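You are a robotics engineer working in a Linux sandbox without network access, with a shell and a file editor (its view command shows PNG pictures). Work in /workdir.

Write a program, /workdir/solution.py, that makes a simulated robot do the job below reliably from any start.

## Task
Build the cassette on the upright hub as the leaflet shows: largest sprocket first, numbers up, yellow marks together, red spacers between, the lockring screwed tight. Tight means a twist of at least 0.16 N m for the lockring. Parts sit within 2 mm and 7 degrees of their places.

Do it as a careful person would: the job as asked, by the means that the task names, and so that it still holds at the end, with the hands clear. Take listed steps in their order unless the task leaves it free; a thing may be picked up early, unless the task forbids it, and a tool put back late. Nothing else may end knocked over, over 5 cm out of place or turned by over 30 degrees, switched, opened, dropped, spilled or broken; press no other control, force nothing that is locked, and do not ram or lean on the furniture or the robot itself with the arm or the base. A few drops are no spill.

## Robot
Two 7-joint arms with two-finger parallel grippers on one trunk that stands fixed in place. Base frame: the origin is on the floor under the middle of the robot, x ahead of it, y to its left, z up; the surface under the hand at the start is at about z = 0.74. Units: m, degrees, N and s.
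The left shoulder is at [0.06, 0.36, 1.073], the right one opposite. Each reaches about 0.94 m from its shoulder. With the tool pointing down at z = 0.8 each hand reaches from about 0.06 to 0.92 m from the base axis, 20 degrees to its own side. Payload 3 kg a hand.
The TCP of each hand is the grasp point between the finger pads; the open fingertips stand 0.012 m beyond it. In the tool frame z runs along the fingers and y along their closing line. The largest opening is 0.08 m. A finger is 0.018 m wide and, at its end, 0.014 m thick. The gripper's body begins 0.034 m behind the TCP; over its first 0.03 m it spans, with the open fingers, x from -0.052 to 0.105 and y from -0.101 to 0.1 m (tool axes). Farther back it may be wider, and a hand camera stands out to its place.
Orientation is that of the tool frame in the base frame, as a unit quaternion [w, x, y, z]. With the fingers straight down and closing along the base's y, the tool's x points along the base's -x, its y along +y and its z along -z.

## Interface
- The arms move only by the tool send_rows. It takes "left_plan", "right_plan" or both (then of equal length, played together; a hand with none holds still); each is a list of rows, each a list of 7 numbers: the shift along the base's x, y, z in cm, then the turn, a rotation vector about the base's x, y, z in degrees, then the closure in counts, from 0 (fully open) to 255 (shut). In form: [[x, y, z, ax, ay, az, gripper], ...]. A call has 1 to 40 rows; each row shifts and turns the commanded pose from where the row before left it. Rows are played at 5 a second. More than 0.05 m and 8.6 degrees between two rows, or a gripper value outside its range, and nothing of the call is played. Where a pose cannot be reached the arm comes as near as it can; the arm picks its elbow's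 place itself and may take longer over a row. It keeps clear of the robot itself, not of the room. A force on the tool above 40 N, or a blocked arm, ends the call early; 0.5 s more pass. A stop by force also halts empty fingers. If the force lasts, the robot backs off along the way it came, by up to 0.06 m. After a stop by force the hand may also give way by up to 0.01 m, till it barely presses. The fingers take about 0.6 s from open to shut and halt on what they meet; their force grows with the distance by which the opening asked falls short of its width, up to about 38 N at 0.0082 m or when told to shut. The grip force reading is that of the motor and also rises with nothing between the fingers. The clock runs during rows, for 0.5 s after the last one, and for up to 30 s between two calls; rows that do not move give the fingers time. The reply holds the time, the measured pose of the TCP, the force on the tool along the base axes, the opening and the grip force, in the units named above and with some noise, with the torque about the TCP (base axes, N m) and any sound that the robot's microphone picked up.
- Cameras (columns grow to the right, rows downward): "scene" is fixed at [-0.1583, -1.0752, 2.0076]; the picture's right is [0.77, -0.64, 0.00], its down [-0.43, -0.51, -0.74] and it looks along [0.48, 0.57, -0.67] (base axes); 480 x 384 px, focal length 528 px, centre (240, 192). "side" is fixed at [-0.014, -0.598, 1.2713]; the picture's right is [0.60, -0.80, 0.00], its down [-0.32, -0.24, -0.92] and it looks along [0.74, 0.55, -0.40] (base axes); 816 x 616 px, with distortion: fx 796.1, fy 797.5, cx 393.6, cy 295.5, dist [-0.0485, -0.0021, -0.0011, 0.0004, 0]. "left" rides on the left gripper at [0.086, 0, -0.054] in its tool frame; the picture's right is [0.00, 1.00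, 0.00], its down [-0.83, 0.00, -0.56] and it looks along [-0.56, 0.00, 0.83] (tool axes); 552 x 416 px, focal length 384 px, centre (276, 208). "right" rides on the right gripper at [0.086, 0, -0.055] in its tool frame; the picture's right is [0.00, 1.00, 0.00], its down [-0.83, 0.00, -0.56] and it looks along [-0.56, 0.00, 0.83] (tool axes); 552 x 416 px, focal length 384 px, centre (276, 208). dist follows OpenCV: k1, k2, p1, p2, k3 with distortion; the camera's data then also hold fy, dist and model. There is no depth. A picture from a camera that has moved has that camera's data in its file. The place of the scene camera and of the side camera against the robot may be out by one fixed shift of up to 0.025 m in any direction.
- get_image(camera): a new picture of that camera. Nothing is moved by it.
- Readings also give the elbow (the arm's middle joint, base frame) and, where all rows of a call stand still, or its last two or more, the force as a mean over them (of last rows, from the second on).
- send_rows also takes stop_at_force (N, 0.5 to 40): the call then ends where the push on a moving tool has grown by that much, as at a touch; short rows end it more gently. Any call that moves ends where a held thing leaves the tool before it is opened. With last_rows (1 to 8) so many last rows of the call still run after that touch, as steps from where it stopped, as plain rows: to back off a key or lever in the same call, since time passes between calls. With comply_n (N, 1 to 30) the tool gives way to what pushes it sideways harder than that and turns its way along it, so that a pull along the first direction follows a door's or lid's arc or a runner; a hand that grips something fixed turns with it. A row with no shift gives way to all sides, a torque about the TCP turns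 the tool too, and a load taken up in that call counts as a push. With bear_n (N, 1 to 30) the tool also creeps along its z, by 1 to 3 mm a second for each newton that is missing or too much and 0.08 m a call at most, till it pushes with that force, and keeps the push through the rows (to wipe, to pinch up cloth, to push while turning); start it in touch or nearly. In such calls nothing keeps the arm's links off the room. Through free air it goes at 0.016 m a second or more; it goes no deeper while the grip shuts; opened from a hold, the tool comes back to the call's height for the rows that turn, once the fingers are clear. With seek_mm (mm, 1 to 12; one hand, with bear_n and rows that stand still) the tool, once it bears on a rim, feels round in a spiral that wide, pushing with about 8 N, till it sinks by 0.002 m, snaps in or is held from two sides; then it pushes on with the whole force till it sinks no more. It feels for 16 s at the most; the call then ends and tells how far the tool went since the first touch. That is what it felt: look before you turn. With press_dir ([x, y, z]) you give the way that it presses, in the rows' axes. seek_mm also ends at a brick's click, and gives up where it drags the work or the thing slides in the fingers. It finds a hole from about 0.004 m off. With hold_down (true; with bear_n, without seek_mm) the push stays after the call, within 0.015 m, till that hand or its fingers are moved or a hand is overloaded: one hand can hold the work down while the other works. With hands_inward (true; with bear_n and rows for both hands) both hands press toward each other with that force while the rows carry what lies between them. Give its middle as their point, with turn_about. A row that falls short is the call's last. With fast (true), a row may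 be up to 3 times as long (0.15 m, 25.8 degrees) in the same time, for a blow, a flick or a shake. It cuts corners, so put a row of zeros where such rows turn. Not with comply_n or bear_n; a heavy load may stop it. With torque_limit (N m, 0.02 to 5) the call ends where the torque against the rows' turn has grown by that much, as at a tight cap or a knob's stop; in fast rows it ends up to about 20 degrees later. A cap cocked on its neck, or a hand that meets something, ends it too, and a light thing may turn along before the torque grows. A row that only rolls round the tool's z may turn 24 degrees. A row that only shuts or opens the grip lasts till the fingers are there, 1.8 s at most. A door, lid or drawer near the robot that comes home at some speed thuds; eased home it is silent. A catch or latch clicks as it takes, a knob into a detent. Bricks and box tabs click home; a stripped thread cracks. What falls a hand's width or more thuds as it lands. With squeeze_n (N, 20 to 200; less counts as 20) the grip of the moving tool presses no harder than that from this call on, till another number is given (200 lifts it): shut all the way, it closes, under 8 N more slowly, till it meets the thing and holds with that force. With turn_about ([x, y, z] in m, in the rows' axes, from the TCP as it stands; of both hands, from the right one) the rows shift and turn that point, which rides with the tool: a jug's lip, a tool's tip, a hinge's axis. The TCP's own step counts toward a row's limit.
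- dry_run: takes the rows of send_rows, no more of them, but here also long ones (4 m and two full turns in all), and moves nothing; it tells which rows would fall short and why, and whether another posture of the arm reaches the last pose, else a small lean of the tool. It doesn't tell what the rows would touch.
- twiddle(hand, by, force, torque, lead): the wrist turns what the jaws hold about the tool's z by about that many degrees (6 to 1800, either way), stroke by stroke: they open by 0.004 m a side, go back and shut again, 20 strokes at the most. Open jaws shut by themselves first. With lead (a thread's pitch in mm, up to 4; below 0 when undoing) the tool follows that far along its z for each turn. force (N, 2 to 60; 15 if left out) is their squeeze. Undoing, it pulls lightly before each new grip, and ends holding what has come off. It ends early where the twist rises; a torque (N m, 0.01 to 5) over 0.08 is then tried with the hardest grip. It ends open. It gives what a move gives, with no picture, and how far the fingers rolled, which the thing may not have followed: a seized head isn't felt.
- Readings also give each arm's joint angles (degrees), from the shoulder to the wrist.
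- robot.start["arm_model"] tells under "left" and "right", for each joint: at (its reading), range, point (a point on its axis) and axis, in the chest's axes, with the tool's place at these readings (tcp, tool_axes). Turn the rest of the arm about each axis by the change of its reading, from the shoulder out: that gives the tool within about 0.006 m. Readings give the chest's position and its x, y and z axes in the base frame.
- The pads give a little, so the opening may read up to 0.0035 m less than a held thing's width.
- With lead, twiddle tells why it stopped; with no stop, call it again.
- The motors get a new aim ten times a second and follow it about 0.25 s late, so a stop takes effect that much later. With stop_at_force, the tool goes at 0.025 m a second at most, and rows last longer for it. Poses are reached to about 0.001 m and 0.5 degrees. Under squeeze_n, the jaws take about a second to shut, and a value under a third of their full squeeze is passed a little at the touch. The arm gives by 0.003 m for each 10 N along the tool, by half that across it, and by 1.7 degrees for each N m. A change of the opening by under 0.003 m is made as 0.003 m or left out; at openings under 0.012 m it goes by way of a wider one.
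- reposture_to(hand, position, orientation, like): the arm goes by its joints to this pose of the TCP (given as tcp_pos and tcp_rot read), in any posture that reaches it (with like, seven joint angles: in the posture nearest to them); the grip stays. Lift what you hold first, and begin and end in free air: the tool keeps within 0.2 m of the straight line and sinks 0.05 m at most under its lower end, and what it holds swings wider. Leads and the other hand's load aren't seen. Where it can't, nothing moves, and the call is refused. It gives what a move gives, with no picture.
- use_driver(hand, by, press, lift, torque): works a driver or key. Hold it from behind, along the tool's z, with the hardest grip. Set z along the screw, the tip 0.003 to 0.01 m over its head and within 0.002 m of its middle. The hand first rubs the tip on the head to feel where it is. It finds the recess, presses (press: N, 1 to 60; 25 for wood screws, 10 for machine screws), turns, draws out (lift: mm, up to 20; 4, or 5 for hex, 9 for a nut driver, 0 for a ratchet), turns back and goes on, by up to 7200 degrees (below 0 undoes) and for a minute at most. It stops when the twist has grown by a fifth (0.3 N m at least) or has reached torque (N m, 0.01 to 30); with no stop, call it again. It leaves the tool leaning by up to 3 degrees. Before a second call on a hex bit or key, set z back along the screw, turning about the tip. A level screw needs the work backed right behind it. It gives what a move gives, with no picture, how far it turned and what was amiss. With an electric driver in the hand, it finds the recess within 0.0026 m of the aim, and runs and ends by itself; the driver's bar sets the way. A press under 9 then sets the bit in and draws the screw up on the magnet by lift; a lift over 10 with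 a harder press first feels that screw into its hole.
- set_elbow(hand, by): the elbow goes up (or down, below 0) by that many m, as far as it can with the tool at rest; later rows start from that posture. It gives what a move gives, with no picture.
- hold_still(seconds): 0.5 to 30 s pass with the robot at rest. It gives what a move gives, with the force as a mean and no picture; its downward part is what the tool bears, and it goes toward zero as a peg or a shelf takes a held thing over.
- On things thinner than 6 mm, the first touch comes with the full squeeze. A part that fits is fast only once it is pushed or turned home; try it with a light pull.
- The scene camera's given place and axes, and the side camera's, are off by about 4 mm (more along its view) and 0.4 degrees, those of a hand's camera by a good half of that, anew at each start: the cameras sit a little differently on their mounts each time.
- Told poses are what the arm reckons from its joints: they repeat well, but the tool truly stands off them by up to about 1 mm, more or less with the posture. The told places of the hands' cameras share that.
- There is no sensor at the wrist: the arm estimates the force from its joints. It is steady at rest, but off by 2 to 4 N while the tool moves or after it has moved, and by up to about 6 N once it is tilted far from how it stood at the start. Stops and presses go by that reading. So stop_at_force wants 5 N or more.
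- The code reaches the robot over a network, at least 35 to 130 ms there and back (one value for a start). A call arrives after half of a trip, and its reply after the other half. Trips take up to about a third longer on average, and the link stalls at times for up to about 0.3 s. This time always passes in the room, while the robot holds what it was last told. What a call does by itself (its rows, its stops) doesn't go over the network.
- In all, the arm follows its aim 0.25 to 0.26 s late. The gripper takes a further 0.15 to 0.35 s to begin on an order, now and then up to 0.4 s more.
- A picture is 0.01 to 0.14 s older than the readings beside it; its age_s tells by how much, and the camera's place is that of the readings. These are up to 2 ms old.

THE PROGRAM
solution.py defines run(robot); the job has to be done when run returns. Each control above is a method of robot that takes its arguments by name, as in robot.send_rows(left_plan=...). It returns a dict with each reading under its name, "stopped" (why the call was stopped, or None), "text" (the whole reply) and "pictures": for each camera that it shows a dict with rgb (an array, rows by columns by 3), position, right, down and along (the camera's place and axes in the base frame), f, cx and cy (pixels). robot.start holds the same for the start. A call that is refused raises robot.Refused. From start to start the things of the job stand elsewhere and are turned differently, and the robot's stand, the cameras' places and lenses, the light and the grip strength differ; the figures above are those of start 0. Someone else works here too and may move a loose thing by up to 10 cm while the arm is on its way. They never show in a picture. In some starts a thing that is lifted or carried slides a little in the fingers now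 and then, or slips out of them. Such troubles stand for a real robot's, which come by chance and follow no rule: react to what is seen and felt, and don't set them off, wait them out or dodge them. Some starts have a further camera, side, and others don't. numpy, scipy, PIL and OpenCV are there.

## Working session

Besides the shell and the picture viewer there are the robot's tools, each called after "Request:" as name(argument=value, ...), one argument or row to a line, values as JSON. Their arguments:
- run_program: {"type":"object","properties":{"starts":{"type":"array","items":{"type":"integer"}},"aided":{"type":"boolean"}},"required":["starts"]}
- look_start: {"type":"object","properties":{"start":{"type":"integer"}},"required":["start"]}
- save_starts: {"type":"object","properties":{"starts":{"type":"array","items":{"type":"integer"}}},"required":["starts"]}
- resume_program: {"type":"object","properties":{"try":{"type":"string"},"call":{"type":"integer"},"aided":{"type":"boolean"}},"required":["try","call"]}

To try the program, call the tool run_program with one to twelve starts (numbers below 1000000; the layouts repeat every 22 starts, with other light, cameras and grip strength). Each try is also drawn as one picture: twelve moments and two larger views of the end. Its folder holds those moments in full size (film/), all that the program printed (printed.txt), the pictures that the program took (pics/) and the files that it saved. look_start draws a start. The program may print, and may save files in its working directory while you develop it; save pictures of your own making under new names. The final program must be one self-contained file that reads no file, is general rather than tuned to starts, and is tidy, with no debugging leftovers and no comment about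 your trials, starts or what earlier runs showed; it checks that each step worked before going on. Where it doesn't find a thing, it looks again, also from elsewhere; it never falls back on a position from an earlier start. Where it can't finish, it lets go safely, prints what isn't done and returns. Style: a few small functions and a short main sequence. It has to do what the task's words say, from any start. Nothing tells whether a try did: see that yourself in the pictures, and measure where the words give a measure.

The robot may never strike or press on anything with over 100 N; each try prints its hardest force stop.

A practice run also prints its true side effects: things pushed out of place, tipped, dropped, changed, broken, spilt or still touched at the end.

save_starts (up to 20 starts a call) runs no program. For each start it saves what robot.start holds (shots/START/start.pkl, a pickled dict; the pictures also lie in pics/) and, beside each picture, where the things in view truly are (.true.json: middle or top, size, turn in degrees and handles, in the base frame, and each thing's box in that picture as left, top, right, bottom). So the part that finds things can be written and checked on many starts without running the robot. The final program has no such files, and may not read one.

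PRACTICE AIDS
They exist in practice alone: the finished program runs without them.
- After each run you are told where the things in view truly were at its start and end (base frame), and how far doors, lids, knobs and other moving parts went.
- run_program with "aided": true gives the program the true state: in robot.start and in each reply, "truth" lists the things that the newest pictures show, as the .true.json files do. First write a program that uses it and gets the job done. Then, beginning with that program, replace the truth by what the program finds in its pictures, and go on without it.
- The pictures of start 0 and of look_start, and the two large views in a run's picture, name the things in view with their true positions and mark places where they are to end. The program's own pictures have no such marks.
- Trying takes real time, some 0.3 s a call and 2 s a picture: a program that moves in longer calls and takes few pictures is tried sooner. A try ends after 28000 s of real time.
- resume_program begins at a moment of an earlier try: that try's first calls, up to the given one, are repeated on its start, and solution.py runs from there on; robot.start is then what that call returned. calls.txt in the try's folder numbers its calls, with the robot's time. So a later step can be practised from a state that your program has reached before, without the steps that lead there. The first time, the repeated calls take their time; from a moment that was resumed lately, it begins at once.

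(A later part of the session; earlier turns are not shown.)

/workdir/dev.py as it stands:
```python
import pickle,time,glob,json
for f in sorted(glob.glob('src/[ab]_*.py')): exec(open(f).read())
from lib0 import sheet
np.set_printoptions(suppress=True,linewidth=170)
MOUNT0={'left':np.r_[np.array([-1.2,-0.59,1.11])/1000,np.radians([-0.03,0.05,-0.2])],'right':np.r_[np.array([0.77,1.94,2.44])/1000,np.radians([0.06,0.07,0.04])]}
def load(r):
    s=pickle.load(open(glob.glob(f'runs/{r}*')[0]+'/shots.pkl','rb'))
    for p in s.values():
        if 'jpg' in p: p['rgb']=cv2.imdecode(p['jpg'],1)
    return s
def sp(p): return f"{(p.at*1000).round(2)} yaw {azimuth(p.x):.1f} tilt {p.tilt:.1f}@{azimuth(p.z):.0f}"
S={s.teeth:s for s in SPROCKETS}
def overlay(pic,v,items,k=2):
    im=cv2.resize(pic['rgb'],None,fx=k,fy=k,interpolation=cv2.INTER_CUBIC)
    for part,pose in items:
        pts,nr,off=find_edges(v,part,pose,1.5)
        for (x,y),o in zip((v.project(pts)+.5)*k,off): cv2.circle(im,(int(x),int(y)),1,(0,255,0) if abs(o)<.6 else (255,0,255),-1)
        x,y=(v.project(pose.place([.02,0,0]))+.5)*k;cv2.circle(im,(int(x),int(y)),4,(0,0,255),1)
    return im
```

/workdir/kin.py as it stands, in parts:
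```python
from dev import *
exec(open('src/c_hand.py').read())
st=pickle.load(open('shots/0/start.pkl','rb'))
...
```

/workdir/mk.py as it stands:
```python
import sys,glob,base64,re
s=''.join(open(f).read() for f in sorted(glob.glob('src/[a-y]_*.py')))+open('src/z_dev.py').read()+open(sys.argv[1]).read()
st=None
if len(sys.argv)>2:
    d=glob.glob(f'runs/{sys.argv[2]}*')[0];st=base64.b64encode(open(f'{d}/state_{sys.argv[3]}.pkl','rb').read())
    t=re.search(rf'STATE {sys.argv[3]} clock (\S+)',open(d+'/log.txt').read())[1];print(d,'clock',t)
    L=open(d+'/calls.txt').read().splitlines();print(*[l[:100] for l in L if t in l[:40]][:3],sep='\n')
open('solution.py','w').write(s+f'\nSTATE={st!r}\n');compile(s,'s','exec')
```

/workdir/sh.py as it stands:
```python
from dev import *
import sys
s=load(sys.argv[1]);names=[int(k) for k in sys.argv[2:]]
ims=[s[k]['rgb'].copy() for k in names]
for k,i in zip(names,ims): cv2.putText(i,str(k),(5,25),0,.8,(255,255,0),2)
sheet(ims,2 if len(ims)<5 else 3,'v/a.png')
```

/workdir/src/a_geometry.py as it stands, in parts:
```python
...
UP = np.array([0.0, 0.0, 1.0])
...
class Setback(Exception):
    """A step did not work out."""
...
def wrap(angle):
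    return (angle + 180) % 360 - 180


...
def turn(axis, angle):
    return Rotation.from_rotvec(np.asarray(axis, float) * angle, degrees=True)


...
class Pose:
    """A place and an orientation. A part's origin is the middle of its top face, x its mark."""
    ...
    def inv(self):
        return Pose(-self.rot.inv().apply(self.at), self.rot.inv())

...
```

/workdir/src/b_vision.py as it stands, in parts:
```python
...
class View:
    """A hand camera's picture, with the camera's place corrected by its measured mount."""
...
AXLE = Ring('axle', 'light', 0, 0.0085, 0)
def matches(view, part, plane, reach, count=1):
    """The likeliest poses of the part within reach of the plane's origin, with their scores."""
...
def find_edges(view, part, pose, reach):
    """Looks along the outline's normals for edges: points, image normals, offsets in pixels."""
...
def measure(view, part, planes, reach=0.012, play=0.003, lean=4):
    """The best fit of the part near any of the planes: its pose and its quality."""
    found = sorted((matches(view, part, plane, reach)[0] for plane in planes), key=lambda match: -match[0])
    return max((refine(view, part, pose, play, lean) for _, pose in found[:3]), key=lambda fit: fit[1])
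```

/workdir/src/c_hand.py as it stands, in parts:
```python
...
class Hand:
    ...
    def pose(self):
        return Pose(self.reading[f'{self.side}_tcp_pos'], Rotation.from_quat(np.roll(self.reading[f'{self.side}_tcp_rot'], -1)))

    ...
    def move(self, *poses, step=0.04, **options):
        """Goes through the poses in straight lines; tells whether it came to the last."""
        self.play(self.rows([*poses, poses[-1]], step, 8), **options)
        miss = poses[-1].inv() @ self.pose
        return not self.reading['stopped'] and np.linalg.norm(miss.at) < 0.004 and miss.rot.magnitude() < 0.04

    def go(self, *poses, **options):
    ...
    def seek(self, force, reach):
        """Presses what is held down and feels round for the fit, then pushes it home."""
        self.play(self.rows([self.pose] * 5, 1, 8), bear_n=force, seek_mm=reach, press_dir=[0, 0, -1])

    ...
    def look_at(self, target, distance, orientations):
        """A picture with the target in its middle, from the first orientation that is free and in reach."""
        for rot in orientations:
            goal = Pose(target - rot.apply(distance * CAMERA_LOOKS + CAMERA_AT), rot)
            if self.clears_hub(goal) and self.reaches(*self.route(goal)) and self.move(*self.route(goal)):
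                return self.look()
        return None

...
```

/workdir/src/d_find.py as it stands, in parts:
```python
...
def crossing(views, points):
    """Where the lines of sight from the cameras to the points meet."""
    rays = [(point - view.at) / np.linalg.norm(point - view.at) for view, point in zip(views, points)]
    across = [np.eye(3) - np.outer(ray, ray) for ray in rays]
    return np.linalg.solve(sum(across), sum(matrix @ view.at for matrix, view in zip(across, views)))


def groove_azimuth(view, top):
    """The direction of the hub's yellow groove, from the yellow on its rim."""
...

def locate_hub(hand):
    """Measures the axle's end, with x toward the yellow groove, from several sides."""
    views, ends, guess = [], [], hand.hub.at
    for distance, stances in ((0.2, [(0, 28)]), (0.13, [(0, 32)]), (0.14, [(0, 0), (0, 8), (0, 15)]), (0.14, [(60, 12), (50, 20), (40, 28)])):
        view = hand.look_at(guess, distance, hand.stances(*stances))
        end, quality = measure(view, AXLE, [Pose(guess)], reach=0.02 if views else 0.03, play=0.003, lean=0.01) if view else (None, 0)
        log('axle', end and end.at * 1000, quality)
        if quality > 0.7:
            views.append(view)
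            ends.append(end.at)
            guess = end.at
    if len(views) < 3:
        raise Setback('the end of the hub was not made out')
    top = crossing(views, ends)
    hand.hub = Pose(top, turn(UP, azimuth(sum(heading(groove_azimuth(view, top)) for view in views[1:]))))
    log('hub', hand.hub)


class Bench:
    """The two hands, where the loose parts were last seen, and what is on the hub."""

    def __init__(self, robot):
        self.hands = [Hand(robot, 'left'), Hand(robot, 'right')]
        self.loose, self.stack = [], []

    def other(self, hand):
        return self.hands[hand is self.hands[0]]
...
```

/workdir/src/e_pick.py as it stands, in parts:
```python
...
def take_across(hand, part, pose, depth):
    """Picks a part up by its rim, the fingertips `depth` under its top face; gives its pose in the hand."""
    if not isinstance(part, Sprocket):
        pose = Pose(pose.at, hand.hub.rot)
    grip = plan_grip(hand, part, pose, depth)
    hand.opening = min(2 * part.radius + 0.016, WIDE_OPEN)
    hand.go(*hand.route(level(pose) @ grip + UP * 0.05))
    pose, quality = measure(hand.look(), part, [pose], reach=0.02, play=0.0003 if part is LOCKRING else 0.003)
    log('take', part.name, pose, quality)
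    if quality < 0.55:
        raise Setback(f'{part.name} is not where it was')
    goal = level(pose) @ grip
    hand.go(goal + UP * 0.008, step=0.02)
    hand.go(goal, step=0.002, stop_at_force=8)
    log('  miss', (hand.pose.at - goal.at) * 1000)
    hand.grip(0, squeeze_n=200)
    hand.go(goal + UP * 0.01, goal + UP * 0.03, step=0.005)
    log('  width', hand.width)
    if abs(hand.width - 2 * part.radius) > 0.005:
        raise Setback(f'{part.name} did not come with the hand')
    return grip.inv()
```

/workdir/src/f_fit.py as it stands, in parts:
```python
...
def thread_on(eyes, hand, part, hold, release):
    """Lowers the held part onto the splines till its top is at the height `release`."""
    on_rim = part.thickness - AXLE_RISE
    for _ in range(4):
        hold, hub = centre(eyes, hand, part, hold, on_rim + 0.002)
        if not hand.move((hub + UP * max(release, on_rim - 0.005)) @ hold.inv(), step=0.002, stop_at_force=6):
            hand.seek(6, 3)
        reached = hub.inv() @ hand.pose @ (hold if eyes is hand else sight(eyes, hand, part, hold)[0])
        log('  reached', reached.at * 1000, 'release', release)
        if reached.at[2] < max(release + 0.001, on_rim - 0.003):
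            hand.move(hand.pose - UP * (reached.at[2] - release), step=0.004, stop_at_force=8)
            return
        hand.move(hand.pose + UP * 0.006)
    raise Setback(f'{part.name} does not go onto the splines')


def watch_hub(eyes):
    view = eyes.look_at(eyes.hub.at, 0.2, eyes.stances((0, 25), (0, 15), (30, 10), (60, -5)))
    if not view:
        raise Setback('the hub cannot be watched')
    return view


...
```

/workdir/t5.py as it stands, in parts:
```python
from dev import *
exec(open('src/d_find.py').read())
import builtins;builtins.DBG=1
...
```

Request:
run_program(
  starts=[0,4],
)

```text
start 0: the program crashed; ended at 242 s after 150 calls; force stops 0; side effects: none; picture: runs/021_start0/film.png
truly, at the start (base frame, m): cassette sprocket middle [0.845, 0.318, 0.775], turned -73.0 degrees; cassette sprocket middle [0.832, 0.158, 0.775], turned -73.0 degrees; cassette sprocket middle [0.722, 0.355, 0.775], turned -93.0 degrees; cassette sprocket middle [0.714, 0.25, 0.775], turned -109.0 degrees; cassette sprocket middle [0.706, 0.138, 0.775], turned -126.0 degrees; spacer ring middle [0.624, 0.357, 0.775], turned -94.0 degrees; spacer ring middle [0.618, 0.282, 0.775], turned -94.0 degrees; spacer ring middle [0.613, 0.208, 0.775], turned -94.0 degrees; spacer ring middle [0.607, 0.133, 0.775], turned -94.0 degrees; cassette sprocket middle [0.817, -0.209, 0.775], turned -99.0 degrees; cassette sprocket middle [0.816, -0.369, 0.775], turned -97.0 degrees; cassette sprocket middle [0.686, -0.218, 0.775], turned -122.0 degrees; cassette sprocket middle [0.691, -0.358, 0.775], turned -122.0 degrees; spacer ring middle [0.595, -0.175, 0.775], turned -90.0 degrees; spacer ring middle [0.594, -0.25, 0.775], turned -90.0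 degrees; spacer ring middle [0.593, -0.325, 0.775], turned -90.0 degrees
truly, at the end (base frame, m): cassette sprocket middle [0.768, -0.015, 0.865], turned -89.0 degrees; cassette sprocket middle [0.832, 0.158, 0.775], turned -73.0 degrees; cassette sprocket middle [0.722, 0.355, 0.775], turned -93.0 degrees; cassette sprocket middle [0.714, 0.25, 0.775], turned -109.0 degrees; cassette sprocket middle [0.706, 0.138, 0.775], turned -126.0 degrees; spacer ring middle [0.624, 0.357, 0.775], turned -94.0 degrees; spacer ring middle [0.618, 0.282, 0.775], turned -94.0 degrees; spacer ring middle [0.613, 0.208, 0.775], turned -94.0 degrees; spacer ring middle [0.607, 0.133, 0.775], turned -94.0 degrees; cassette sprocket middle [0.817, -0.209, 0.775], turned -99.0 degrees; cassette sprocket middle [0.816, -0.369, 0.775], turned -97.0 degrees; cassette sprocket middle [0.686, -0.218, 0.775], turned -122.0 degrees; cassette sprocket middle [0.691, -0.358, 0.775], turned -122.0 degrees; spacer ring middle [0.595, -0.175, 0.775], turned -90.0 degrees; spacer ring middle [0.594, -0.25, 0.775], turned -90.0 degrees; spacer ring middle [0.593, -0.325, 0.775], turned -90.0 degrees
Traceback (most recent call last):
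  File "solution.py", line 832, in run
    dump(b,len(b.stack));fit(b,part)
                         ~~~^^^^^^^^
  File "solution.py", line 771, in fit
    put_on_by_faces(bench, hand, part, take_by_faces(hand, part, item[1]))
    ~~~~~~~~~~~~~~~^^^^^^^^^^^^^^^^^^^^^^^^^^^^^^^^^^^^^^^^^^^^^^^^^^^^^^^
  File "solution.py", line 735, in put_on_by_faces
    hand.go(hand.pose - hand.pose.z * 0.03, step=0.004)
    ~~~~~~~^^^^^^^^^^^^^^^^^^^^^^^^^^^^^^^^^^^^^^^^^^^^
  File "solution.py", line 358, in go
    raise Setback(f'the {self.side} hand was held up')
<run_path>.Setback: the left hand was held up

start 4: the program crashed; ended at 103 s after 70 calls; force stops 0; side effects: none; picture: runs/021_start4/film.png
truly, at the start (base frame, m): cassette sprocket middle [0.827, 0.265, 0.775], turned -70.0 degrees; cassette sprocket middle [0.822, 0.105, 0.775], turned -70.0 degrees; cassette sprocket middle [0.703, 0.297, 0.775], turned -91.0 degrees; cassette sprocket middle [0.7, 0.191, 0.775], turned -107.0 degrees; cassette sprocket middle [0.697, 0.079, 0.775], turned -123.0 degrees; spacer ring middle [0.605, 0.295, 0.775], turned -92.0 degrees; spacer ring middle [0.603, 0.22, 0.775], turned -92.0 degrees; spacer ring middle [0.601, 0.145, 0.775], turned -92.0 degrees; spacer ring middle [0.598, 0.07, 0.775], turned -92.0 degrees; cassette sprocket middle [0.82, -0.233, 0.775], turned -91.0 degrees; cassette sprocket middle [0.84, -0.391, 0.775], turned -89.0 degrees; cassette sprocket middle [0.692, -0.259, 0.775], turned -115.0 degrees; cassette sprocket middle [0.715, -0.397, 0.775], turned -114.0 degrees; spacer ring middle [0.595, -0.228, 0.775], turned -83.0 degrees; spacer ring middle [0.604, -0.302, 0.775], turned -83.0 degrees; spacer ring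 middle [0.614, -0.377, 0.775], turned -83.0 degrees
truly, at the end (base frame, m): cassette sprocket middle [0.827, 0.265, 0.775], turned -70.0 degrees; cassette sprocket middle [0.822, 0.105, 0.775], turned -70.0 degrees; cassette sprocket middle [0.703, 0.297, 0.775], turned -91.0 degrees; cassette sprocket middle [0.7, 0.191, 0.775], turned -107.0 degrees; cassette sprocket middle [0.697, 0.079, 0.775], turned -123.0 degrees; spacer ring middle [0.605, 0.295, 0.775], turned -92.0 degrees; spacer ring middle [0.603, 0.22, 0.775], turned -92.0 degrees; spacer ring middle [0.601, 0.145, 0.775], turned -92.0 degrees; spacer ring middle [0.598, 0.07, 0.775], turned -92.0 degrees; cassette sprocket middle [0.82, -0.233, 0.775], turned -91.0 degrees; cassette sprocket middle [0.84, -0.391, 0.775], turned -89.0 degrees; cassette sprocket middle [0.692, -0.259, 0.775], turned -115.0 degrees; cassette sprocket middle [0.715, -0.397, 0.775], turned -114.0 degrees; spacer ring middle [0.595, -0.228, 0.775], turned -83.0 degrees; spacer ring middle [0.604, -0.302, 0.775], turned -83.0 degrees; spacer ring middle [0.614, -0.377, 0.775], turned -83.0 degrees
Traceback (most recent call last):
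  File "solution.py", line 829, in run
    else: b.prepare()
          ~~~~~~~~~^^
  File "solution.py", line 545, in prepare
    locate_hub(hand)
    ~~~~~~~~~~^^^^^^
  File "solution.py", line 495, in locate_hub
    raise Setback('the end of the hub was not made out')
<run_path>.Setback: the end of the hub was not made out
```

```bash
cd /workdir; tail -12 runs/021_start0/log.txt| sed 's/ axle \[.*moved/ moved/'; tail -8 runs/021_start4/log.txt; n=$(grep -o '\[[0-9]*\]' runs/021_start4/log.txt | tail -1 | tr -d '[]'); python sh.py 021_start4 $((n-3)) $((n-2)) $((n-1)) $n
```

```text
[36][37]  sight rel [ 2.64  2.18 11.06] yaw -0.6 tilt 0.7 -16 0.95 moved [-2.58 -1.78 -0.47]
[38]  sight rel [ 0.14 -0.18  1.67] yaw -0.1 tilt 0.2 -91 0.95 moved [-0.19 -0.4  -0.19]
   left t=206.6 [708.2 -18.  899.7] F[0.6, 2.6, 3.2] w0.0011   stopped in row 4 (left hand): the force on the tool changed by as much as was asked
   left t=211.2 [706.4 -19.1 894.8] F[-0.8, 2.1, 4.2] w0.0011 SEEK [-0.0021, -0.0013, -0.0045] stopped in row 5 (left hand): it sank and bears again, or is held from two sides
[39]  sight rel [-2.03 -1.07 -1.59] yaw 0.4 tilt 5.2 -172 0.95 moved [0.23 0.16 2.  ]
  reached [ 2.03  1.13 -1.6 ] release -0.0354
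[40]  sight rel [-1.93 -1.05  1.05] yaw 0.5 tilt 2.8 -169 0.95 moved [0.11 0.21 0.26]
[41]  sight rel [-0.5   0.08  1.42] yaw 0.0 tilt 0.1 108 0.95 moved [-0.08 -0.04 -0.23]
   left t=215.0 [708.6 -18.  899.9] F[-3.3, 0.2, 2.8] w0.0011   stopped in row 4 (left hand): the force on the tool changed by as much as was asked
   left t=235.1 [707.9 -18.8 862.2] F[5.5, 1.7, 3.1] w0.0011 SEEK [-0.0007, -0.001, -0.0016] 
[42]  sight rel [ -0.53  -0.19 -35.35] yaw 0.7 tilt 3.7 -178 0.95 moved [0.17 1.48 1.8 ]
  reached [  0.44   0.2  -35.35] release -0.0354
spacer [ 624.96 -450.46  781.53] yaw -0.0 tilt 0.8@113 0.9667
spacer [ 615.07 -376.1   780.76] yaw -0.0 tilt 0.3@85 0.95
spacer [607.75 294.39 784.09] yaw 0.0 tilt 0.5@-48 0.9333
[8][9][10][11][12][13][14][15][16]calibrate left 9 [-0.79 -0.52  6.04] [ 0.02  0.06 -0.38] [0.19 0.52] [700.4  192.09 776.86]
[17]axle [768.34 -64.2  901.42] 0.9167
[18]axle [768.63 -63.54 901.49] 0.5833
[19]axle [768.87 -64.03 903.72] 0.9833
[20]axle [768.87 -66.03 903.72] 0.0
```

View /workdir/v/a.png

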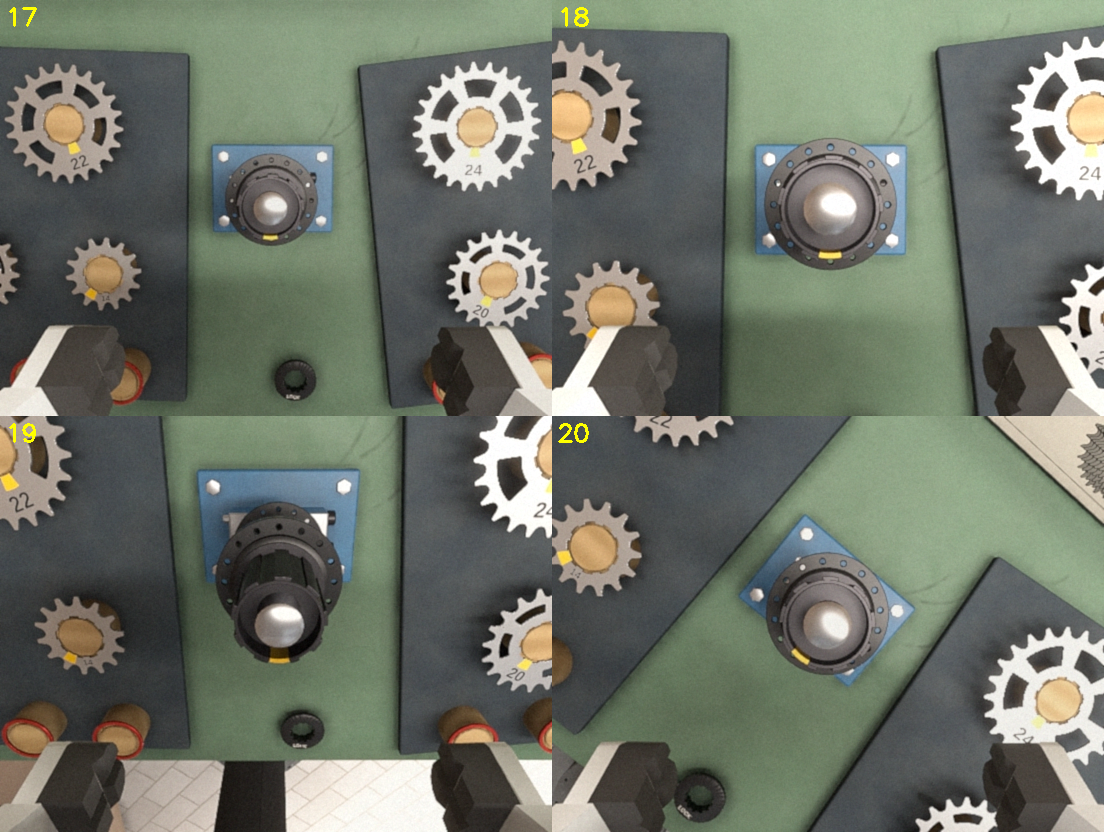

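```bash
cd /workdir && grep -a 'groove\|^hub\|calib\|inspect' runs/021_start0/log.txt runs/020_start2/log.txt | cut -d: -f2; cat > t6.py <<'E'
from dev import *
for f in 'cde':exec(open(glob.glob(f'src/{f}_*.py')[0]).read())
log=print
def V(p): return View(p,p['mount'],p.get('hub') and Pose(p['hub'][0],Rotation.from_quat(p['hub'][1])))
s=load('021_start4');v=V(s[20]);print(v.hub.at)
g=matches(v,AXLE,Pose([.76887,-.06403,.90372]),.02)[0];print(g[0],sp(g[1]),len(find_edges(v,AXLE,g[1],6)[0]),find_edges(v,AXLE,g[1],6)[2].round(1))
for r,ks in(('021_start0',(17,18,19,20,30,31,32,33)),('020_start2',(16,17,18,19,29,30,31,32)),('021_start4',(17,18,19,20)),('017',(17,18,19,20,30,31,32,33))):
    s=load(r)
    for k in ks:
        v=View(s[k],s[k]['mount']);y=-.064 if '4' in r[-1] else -.015
        e,q=measure(v,AXLE,[Pose([.768,y,.902])],.01,.0005,.01);print(r,k,(e.at*1000).round(2),round(q,2),end=' ');groove_azimuth(v,e.at)
E
python t6.py
```

```text
[8][9][10][11][12][13][14][15][16]calibrate left 9 [-1.09 -0.26  0.82] [ 0.04  0.04 -0.46] [0.21 0.67] [714.57 249.28 776.7 ]
groove 179.375 25.0 82.09104
groove -179.75 24.25 54.84242
groove -178.5 25.25 64.26148
hub [768.72 -15.52 902.93] yaw -179.6 tilt 0.0@0
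[21][22][23][24][25][26][27][28][29]calibrate right 9 [1.3  1.85 2.7 ] [ 0.03 -0.11  0.14] [0.2 0.6] [ 690.74 -357.48  775.99]
groove -179.5 24.75 83.39381
groove 179.375 24.5 53.009243
groove 178.375 25.5 94.44149
hub [767.5  -14.34 902.3 ] yaw 179.4 tilt 0.0@0
[34]inspect sprocket 28 [845.03 317.77 776.13] yaw -162.8 tilt 0.2@-34 1.0
[35]inspect sprocket 28 [852.26 320.34 775.87] yaw -161.3 tilt 22.8@20 1.0
[8][9][10][11][12][13][14][15]calibrate left 8 [-1.25  1.62  3.45] [0.   0.12 0.66] [0.21 0.74] [740.4  234.76 775.97]
groove 179.125 25.0 100.00089
groove 179.125 24.5 58.87254
groove -178.5 25.25 81.97184
hub [768.49 -14.7  902.42] yaw 179.9 tilt 0.0@0
[20][21][22][23][24][25][26][27][28]calibrate right 9 [1.23 0.8  4.79] [-0.35  0.09 -0.24] [0.16 0.59] [ 701.16 -334.75  776.2 ]
groove 179.5 24.75 85.18963
groove -179.875 25.0 41.58708
groove 179.125 26.0 123.260925
hub [767.61 -13.96 902.34] yaw 179.6 tilt 0.0@0
[ 0.769 -0.068  0.902]
80.810555 [768.87 -66.03 903.72] yaw 0.0 tilt 0.0@0 60 [-6.  -5.  -4.7 -3.4 -3.4 -6.5 -6.5 -6.5 -5.5  3.4 -6.5 -6.5 -6.5  5.2  5.6  6.   5.8  5.6  5.4  5.3  4.7  4.5  4.1  3.9  3.1  2.9  2.1  1.3  0.9 -0.  -0.2 -0.9 -1.5
 -2.  -2.7 -3.2 -3.5 -4.   5.5  6.5  6.4  6.5  6.4  6.5  6.5  6.5  6.5 -6.5 -5.5 -5.5 -5.5 -5.5 -5.5 -5.5 -5.6 -5.5 -5.5 -6.5 -6.5 -6.5]
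021_start0 17 [768.62 -15.59 902.04] 0.93 groove 180.0 24.75 75.63406
021_start0 18 [768.54 -15.34 902.08] 0.97 groove 180.0 25.25 82.4978
021_start0 19 [768.22 -15.55 902.19] 1.0 groove -179.875 24.5 52.634876
021_start0 20 [768.72 -15.84 902.13] 1.0 groove -178.87500000000003 25.0 63.107635
021_start0 30 [767.49 -14.31 902.01] 0.92 groove 179.5 24.75 76.24646
021_start0 31 [767.45 -14.56 901.95] 0.97 groove 179.625 25.0 83.68461
021_start0 32 [767.56 -14.31 902.15] 1.0 groove 179.5 24.75 48.820755
021_start0 33 [767.37 -14.06 902.03] 1.0 groove 179.0 25.75 94.81085
020_start2 16 [768.34 -14.59 901.99] 0.92 groove 179.5 25.25 70.88516
020_start2 17 [768.4  -14.68 901.94] 0.87 groove 179.25 25.25 100.49441
020_start2 18 [768.45 -14.63 902.12] 1.0 groove 179.375 24.5 55.62988
020_start2 19 [768.48 -15.06 902.06] 0.98 groove -179.5 25.25 81.53253
020_start2 29 [767.58 -14.06 901.99] 0.92 groove -179.75000000000003 24.25 70.74087
020_start2 30 [767.61 -13.81 901.99] 0.93 groove 180.0 24.75 84.57181
020_start2 31 [767.43 -13.96 902.13] 1.0 groove -179.875 25.0 41.982925
020_start2 32 [767.58 -13.95 902.07] 1.0 groove 178.875 26.0 122.84977
021_start4 17 [768.41 -64.2  901.97] 0.92 groove -179.75000000000003 24.25 59.47597
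021_start4 18 [768.56 -63.52 901.88] 0.52 groove -179.375 25.5 80.1779
021_start4 19 [768.14 -64.04 902.22] 0.98 groove -179.75000000000003 25.75 79.4421
021_start4 20 [768.36 -64.05 901.89] 0.75 groove -179.125 25.0 70.573875
017 17 [768.34 -15.32 902.02] 0.95 groove 179.75000000000003 24.75 79.33783
017 18 [768.84 -15.42 902.04] 0.97 groove 179.625 25.5 87.120415
017 19 [768.51 -15.28 902.18] 0.98 groove 179.5 22.75 50.82727
017 20 [768.78 -15.62 902.14] 1.0 groove -179.125 25.0 63.268337
017 30 [767.62 -14.27 902.  ] 0.95 groove 179.875 24.0 70.519516
017 31 [767.73 -14.18 901.93] 1.0 groove 179.625 25.0 77.59794
017 32 [767.99 -14.01 902.06] 1.0 groove 179.5 24.25 52.43355
017 33 [767.78 -14.06 902.05] 0.98 groove 178.50000000000003 25.75 89.44619
```

```bash
cd /workdir && python - <<'E'
p='src/d_find.py';s=open(p).read()
old=s[s.index('def locate_hub'):s.index('class Bench')]
s=s.replace(old,'''def locate_hub(hand):
    """Measures the axle's end, with x toward the yellow groove, slantwise from several sides."""
    views, ends, guess = [], [], hand.hub.at
    for stances in ([(0, 5), (0, 12)], [(0, 58)], [(70, 0), (50, 10), (30, 10)], [(130, -8), (160, -8)], [(-20, 8), (-10, 15)]):
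        view = hand.look_at(guess, 0.16, hand.stances(*stances))
        end, quality = measure(view, AXLE, [Pose(guess)], reach=0.025, play=0.001, lean=0.01) if view else (None, 0)
        log('axle', end and end.at * 1000, quality)
        if quality > 0.7:
            views.append(view)
            ends.append(end.at)
            guess = end.at
    if len(views) < 3:
        raise Setback('the end of the hub was not made out')
    grooves = [groove_azimuth(view, end) for view, end in zip(views, ends)]
    hand.hub = Pose(crossing(views, ends), turn(UP, grooves[0] + np.median(wrap(np.array(grooves) - grooves[0]))))
    log('hub', hand.hub)


''');open(p,'w').write(s)
p='src/f_fit.py';s=open(p).read()
s=s.replace("step=0.002, stop_at_force=6):\n            hand.seek(6, 3)","step=0.002, stop_at_force=10):\n            hand.seek(8, 3)")
s=s.replace("step=0.004, stop_at_force=8)","step=0.004, stop_at_force=10)")
s=s.replace("eyes.stances((0, 25), (0, 15), (30, 10), (60, -5))","eyes.stances((0, 10), (0, 16), (30, 10), (60, -5), (0, 25))")
open(p,'w').write(s)
p='src/e_pick.py';s=open(p).read()
s=s.replace("step=0.002, stop_at_force=8)","step=0.002, stop_at_force=10)");open(p,'w').write(s)
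p='src/c_hand.py';s=open(p).read()
s=s.replace("""        miss = poses[-1].inv() @ self.pose
""","""        miss = poses[-1].inv() @ self.pose
        if np.linalg.norm(miss.at) > 0.0015 or miss.rot.magnitude() > 0.02: log('   MISS', self.side, (self.pose.at - poses[-1].at) * 1000, np.degrees(miss.rot.magnitude()), self.pose.at * 1000, self.reading[self.side + '_joint angles'])
""");open(p,'w').write(s)
E
python mk.py x2.py
```

```text
(no output)
```

Request:
run_program(
  starts=[0,4],
)

```text
start 0: the program crashed; ended at 865 s after 619 calls; force stops 0; side effects: cog is still touched; picture: runs/022_start0/film.png
truly, at the start (base frame, m): cassette sprocket middle [0.845, 0.318, 0.775], turned -73.0 degrees; cassette sprocket middle [0.832, 0.158, 0.775], turned -73.0 degrees; cassette sprocket middle [0.722, 0.355, 0.775], turned -93.0 degrees; cassette sprocket middle [0.714, 0.25, 0.775], turned -109.0 degrees; cassette sprocket middle [0.706, 0.138, 0.775], turned -126.0 degrees; spacer ring middle [0.624, 0.357, 0.775], turned -94.0 degrees; spacer ring middle [0.618, 0.282, 0.775], turned -94.0 degrees; spacer ring middle [0.613, 0.208, 0.775], turned -94.0 degrees; spacer ring middle [0.607, 0.133, 0.775], turned -94.0 degrees; cassette sprocket middle [0.817, -0.209, 0.775], turned -99.0 degrees; cassette sprocket middle [0.816, -0.369, 0.775], turned -97.0 degrees; cassette sprocket middle [0.686, -0.218, 0.775], turned -122.0 degrees; cassette sprocket middle [0.691, -0.358, 0.775], turned -122.0 degrees; spacer ring middle [0.595, -0.175, 0.775], turned -90.0 degrees; spacer ring middle [0.594, -0.25, 0.775], turned -90.0 degrees; spacer ring middle [0.593, -0.325, 0.775], turned -90.0 degrees
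truly, at the end (base frame, m): cassette sprocket middle [0.768, -0.015, 0.865], turned -89.0 degrees; cassette sprocket middle [0.768, -0.015, 0.878], turned -90.0 degrees; cassette sprocket middle [0.767, -0.016, 0.907], turned -90.0 degrees; cassette sprocket middle [0.768, -0.015, 0.886], turned -90.0 degrees; cassette sprocket middle [0.768, -0.015, 0.894], turned -90.0 degrees; spacer ring middle [0.768, -0.015, 0.867], turned -94.0 degrees; spacer ring middle [0.768, -0.015, 0.871], turned -94.0 degrees; spacer ring middle [0.768, -0.015, 0.88], turned -94.0 degrees; spacer ring middle [0.768, -0.015, 0.876], turned -95.0 degrees; cassette sprocket middle [0.768, -0.015, 0.874], turned -90.0 degrees; cassette sprocket middle [0.768, -0.015, 0.869], turned -90.0 degrees; cassette sprocket middle [0.768, -0.015, 0.882], turned -90.0 degrees; cassette sprocket middle [0.768, -0.015, 0.89], turned -91.0 degrees; spacer ring middle [0.768, -0.015, 0.888], turned -118.0 degrees; spacer ring middle [0.768, -0.015, 0.884], turned -91.0 degrees; spacer ring middle [0.768, -0.015, 0.892], turned -91.0 degrees
Traceback (most recent call last):
  File "solution.py", line 833, in run
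    dump(b,len(b.stack));fit(b,part)
                         ~~~^^^^^^^^
  File "solution.py", line 774, in fit
    put_on_across(bench, hand, part, take_across(hand, part, item[1], 0.004 if len(bench.stack) < 15 else 0.003))
    ~~~~~~~~~~~~~^^^^^^^^^^^^^^^^^^^^^^^^^^^^^^^^^^^^^^^^^^^^^^^^^^^^^^^^^^^^^^^^^^^^^^^^^^^^^^^^^^^^^^^^^^^^^^^^
  File "solution.py", line 749, in put_on_across
    thread_on(hand, hand, part, hold, seat_height(bench.stack + [part]) + max(0, corner - below + 0.0005))
    ~~~~~~~~~^^^^^^^^^^^^^^^^^^^^^^^^^^^^^^^^^^^^^^^^^^^^^^^^^^^^^^^^^^^^^^^^^^^^^^^^^^^^^^^^^^^^^^^^^^^^^
  File "solution.py", line 705, in thread_on
    hold, hub = centre(eyes, hand, part, hold, on_rim + 0.002)
                ~~~~~~^^^^^^^^^^^^^^^^^^^^^^^^^^^^^^^^^^^^^^^^
  File "solution.py", line 693, in centre
    hold, hub = sight(eyes, hand, part, hold)
                ~~~~~^^^^^^^^^^^^^^^^^^^^^^^^
  File "solution.py", line 686, in sight
    raise Setback(f'{part.name} is not in the hand')
<run_path>.Setback: sprocket 12 is not in the hand

start 4: the program crashed; ended at 559 s after 501 calls; force stops 0; side effects: none; picture: runs/022_start4/film.png
truly, at the start (base frame, m): cassette sprocket middle [0.827, 0.265, 0.775], turned -70.0 degrees; cassette sprocket middle [0.822, 0.105, 0.775], turned -70.0 degrees; cassette sprocket middle [0.703, 0.297, 0.775], turned -91.0 degrees; cassette sprocket middle [0.7, 0.191, 0.775], turned -107.0 degrees; cassette sprocket middle [0.697, 0.079, 0.775], turned -123.0 degrees; spacer ring middle [0.605, 0.295, 0.775], turned -92.0 degrees; spacer ring middle [0.603, 0.22, 0.775], turned -92.0 degrees; spacer ring middle [0.601, 0.145, 0.775], turned -92.0 degrees; spacer ring middle [0.598, 0.07, 0.775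], turned -92.0 degrees; cassette sprocket middle [0.82, -0.233, 0.775], turned -91.0 degrees; cassette sprocket middle [0.84, -0.391, 0.775], turned -89.0 degrees; cassette sprocket middle [0.692, -0.259, 0.775], turned -115.0 degrees; cassette sprocket middle [0.715, -0.397, 0.775], turned -114.0 degrees; spacer ring middle [0.595, -0.228, 0.775], turned -83.0 degrees; spacer ring middle [0.604, -0.302, 0.775], turned -83.0 degrees; spacer ring middle [0.614, -0.377, 0.775], turned -83.0 degrees
truly, at the end (base frame, m): cassette sprocket middle [0.768, -0.065, 0.865], turned -90.0 degrees; cassette sprocket middle [0.768, -0.065, 0.878], turned -91.0 degrees; cassette sprocket middle [0.737, 0.281, 0.751], turned -142.0 degrees; cassette sprocket middle [0.676, 0.203, 0.772], turned -110.0 degrees; cassette sprocket middle [0.693, 0.103, 0.769], turned -115.0 degrees; spacer ring middle [0.768, -0.065, 0.876], turned -81.0 degrees; spacer ring middle [0.768, -0.065, 0.871], turned -81.0 degrees; spacer ring middle [0.645, 0.146, 0.751], turned -4.0 degrees; spacer ring middle [0.768, -0.065, 0.867], turned -80.0 degrees; cassette sprocket middle [0.768, -0.065, 0.874], turned -90.0 degrees; cassette sprocket middle [0.768, -0.065, 0.869], turned -89.0 degrees; cassette sprocket middle [0.692, -0.259, 0.775], turned -115.0 degrees; cassette sprocket middle [0.715, -0.397, 0.775], turned -114.0 degrees; spacer ring middle [0.595, -0.228, 0.775], turned -83.0 degrees; spacer ring middle [0.604, -0.302, 0.775], turned -83.0 degrees; spacer ring middle [0.614, -0.377, 0.775], turned -83.0 degrees
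Traceback (most recent call last):
  File "solution.py", line 833, in run
    dump(b,len(b.stack));fit(b,part)
                         ~~~^^^^^^^^
  File "solution.py", line 774, in fit
    put_on_across(bench, hand, part, take_across(hand, part, item[1], 0.004 if len(bench.stack) < 15 else 0.003))
                                     ~~~~~~~~~~~^^^^^^^^^^^^^^^^^^^^^^^^^^^^^^^^^^^^^^^^^^^^^^^^^^^^^^^^^^^^^^^^
  File "solution.py", line 652, in take_across
    raise Setback(f'{part.name} is not where it was')
<run_path>.Setback: spacer is not where it was
```

```bash
cd /workdir; ls; ls runs | tail -5; wc -l src/*; cat runs/022_start0/log.txt | tail -80
```

```text
cal0.py
cal_left0.pkl
cal_right0.pkl
core0.py
dev.py
e1.py
e2.py
e3.py
e4.py
e5.py
e6.py
e7.py
e8.py
e9.py
hub0.py
hubs.py
kin.py
lib0.py
mk.py
pics
pin0.py
runs
sh.py
shapefit.py
shots
solution.py
src
start0
t1.py
t2.py
t3.py
t4.py
t5.py
t6.py
v
vis0.py
x1.py
x2.py
x3.py
020_start2
021_start0
021_start4
022_start0
022_start4
   85 src/a_geometry.py
  207 src/b_vision.py
  117 src/c_hand.py
  140 src/d_find.py
  115 src/e_pick.py
  114 src/f_fit.py
   28 src/z_dev.py
  806 total
[98]take spacer [ 593.96 -249.08  777.36] yaw 179.7 tilt 0.9@157 0.8583
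  miss [ 0.14 -0.72  0.04]
  width 0.0399
[99]  sight rel [0.06 0.96 5.84] yaw 0.2 tilt 1.1 34 0.75 axle [0.01 0.21 0.03] 1.0 moved [ 0.3  -1.38 -0.7 ]
[100]  sight rel [ 0.07 -0.5   1.96] yaw -0.1 tilt 0.6 -132 0.68 axle [-0.59  0.76  0.03] 1.0 moved [ 0.38 -0.2  -0.48]
  reached [ 0.16  0.26 -6.25] release -0.0147
[101]SEAT spacer [-0.43  0.25  0.21] yaw -0.0 tilt 1.6 -176 0.92
STATE 10 clock 678.3
===== sprocket 18 left
grip sprocket 18 side -14 lean 3.0
[102]take sprocket 18 [714.77 249.49 776.68] yaw 160.5 tilt 0.2@83 1.0
  miss [0.02 0.46 0.43]
  width 0.0768
[103]  sight rel [-0.29 -0.92  5.07] yaw -0.7 tilt 0.1 29 0.8 axle [0.13 0.53 0.03] 0.98 moved [ 0.06  0.01 -0.41]
[104]  sight rel [0.33 0.12 0.53] yaw -0.3 tilt 0.2 -19 0.78 axle [0.21 0.24 0.04] 1.0 moved [-0.2   0.14 -0.43]
  reached [ 0.22 -0.18 -6.06] release -0.0142
[105]SEAT sprocket 18 [-0.24  0.48  0.15] yaw 0.0 tilt 0.1 12 0.83
   MISS left [ 186.6 -373.6  -12. ] 57.9592 [ 766.6  -13.6 1038. ] [25.1, 62.9, 11.1, 25.6, -10.7, 88.7, -162.9]
STATE 11 clock 707.8
===== spacer right
grip spacer side 6 lean 0.0
[106]take spacer [ 594.23 -174.21  776.16] yaw 179.7 tilt 0.1@76 0.8333
  miss [ 0.37  0.31 -0.36]
  width 0.0399
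[107]  sight rel [0.01 0.71 6.74] yaw 0.0 tilt 0.8 50 0.57 axle [ 0.07 -0.03  0.06] 1.0 moved [ 0.64 -0.96  0.05]
[108]  sight rel [-0.21  0.4   0.98] yaw -0.1 tilt 0.7 -73 0.65 axle [-0.02  0.32  0.05] 1.0 moved [ 0.42 -0.42 -0.29]
  reached [ 0.12  0.02 -5.84] release -0.0104
[109]SEAT spacer [0.53 0.22 0.31] yaw -0.0 tilt 1.2 176 0.91
STATE 12 clock 735.9
===== sprocket 16 right
grip sprocket 16 side 6 lean 0.0
[110]take sprocket 16 [ 690.68 -357.02  775.74] yaw 148.0 tilt 0.1@108 1.0
  miss [ 0.02 -0.08 -0.34]
  width 0.0692
[111]  sight rel [-0.46  0.72  4.5 ] yaw -3.6 tilt 1.1 -106 0.81 axle [ 0.1  -0.03  0.07] 1.0 moved [-0.   -1.17 -0.39]
[112]  sight rel [0.53 0.16 1.49] yaw 0.0 tilt 0.4 61 0.8 axle [-0.3   0.24  0.04] 1.0 moved [-0.03 -0.11 -0.02]
  reached [-0.19  0.06 -6.2 ] release -0.0104
[113]SEAT sprocket 16 [0.26 0.14 0.55] yaw -0.5 tilt 0.1 16 0.77
   MISS right [186.6 344.6 -11.4] 54.0629 [ 766.6  -15.4 1038.6] [25.5, 61.7, 2.4, 26.4, -2.6, 92.0, -162.6]
STATE 13 clock 763.6
===== spacer right
grip spacer side 6 lean 0.0
[114]take spacer [ 593.16 -323.52  776.49] yaw 179.7 tilt 0.2@82 0.8167
  miss [0.34 0.52 0.81]
  width 0.0399
[115]  sight rel [-0.55  1.78  6.04] yaw -0.0 tilt 0.8 0 0.65 axle [ 0.11 -0.11 -0.01] 1.0 moved [ 0.64 -0.96 -0.23]
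[116]  sight rel [-0.56  0.07  1.48] yaw 0.1 tilt 0.8 -108 0.67 axle [ 0.    0.24 -0.01] 1.0 moved [ 0.05 -0.37 -0.25]
  reached [-0.15  0.13 -5.43] release -0.0061
[117]SEAT spacer [0.17 0.14 0.1 ] yaw 0.0 tilt 1.0 170 0.86
   MISS right [187.3 344.3  -8.5] 50.8536 [ 767.3  -15.7 1041.5] [25.4, 59.7, 2.5, 29.7, -3.1, 90.3, -159.1]
STATE 14 clock 791.7
===== sprocket 14 left
grip sprocket 14 side 126 lean -3.0
[118]take sprocket 14 [706.05 137.89 776.52] yaw 144.4 tilt 0.4@-178 1.0
  miss [ 0.15 -0.35  0.49]
  width 0.0612
[119]  sight rel [ 0.19 -0.59  4.87] yaw -0.4 tilt 0.4 -110 0.76 axle [-1.04  0.44  0.03] 1.0 moved [ 0.11  0.05 -0.42]
[120]  sight rel [-0.01  0.03  0.93] yaw 0.2 tilt 0.5 -124 0.85 axle [-0.55  0.26 -0.  ] 1.0 moved [ 0.06 -0.14 -0.08]
  reached [-0.04 -0.36 -5.27] release -0.0056
[121]SEAT sprocket 14 [-0.46  0.25  0.04] yaw 0.0 tilt 0.2 -123 0.75
   MISS left [ 186.9 -373.5  -22. ] 81.4316 [ 766.9  -13.5 1028. ] [27.7, 59.5, -1.3, 32.6, 3.5, 85.0, -26.7]
STATE 15 clock 818.7
===== spacer right
grip spacer side 6 lean 0.0
[122]take spacer [ 592.61 -398.22  777.27] yaw 179.7 tilt 1.0@175 0.75
  miss [0.19 0.12 0.33]
  width 0.0395
[123]  sight rel [-0.14  1.39  5.4 ] yaw -0.2 tilt 1.3 29 0.62 axle [-0.1   0.18  0.07] 1.0 moved [ 0.61 -1.11 -1.5 ]
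[124]  sight rel [ 0.94 -0.19  1.68] yaw -0.2 tilt 0.2 -85 0.74 axle [-0.12 -0.22  0.04] 0.98 moved [-0.34  0.38  0.54]
[125]  sight rel [-0.71 -0.18  1.67] yaw 0.3 tilt 0.1 111 0.72 axle [0.1  0.11 0.05] 0.98 moved [ 0.03 -0.34 -0.4 ]
[126]  sight rel [ 0.5  -0.18  1.13] yaw -0.3 tilt 0.1 -54 0.75 axle [0.22 0.04 0.03] 1.0 moved [ 0.15 -0.12 -0.15]
  reached [ 0.21 -0.42 -3.47] release -0.0028
[127]SEAT spacer [-0.08  0.43  0.12] yaw -0.0 tilt 1.1 -167 0.93
STATE 16 clock 848.3
===== sprocket 12 left
grip sprocket 12 side -14 lean 3.0
[128]take sprocket 12 [722.9  354.94 777.  ] yaw 176.6 tilt 0.2@83 1.0
  miss [-0.3  -0.19  0.01]
  width 0.0528
[129]  sight rel [-1.62 -2.06  6.48] yaw 3.2 tilt 3.7 -22 0.22 axle [0.2  0.4  0.03] 1.0 moved [0.78 1.5  0.58]
```

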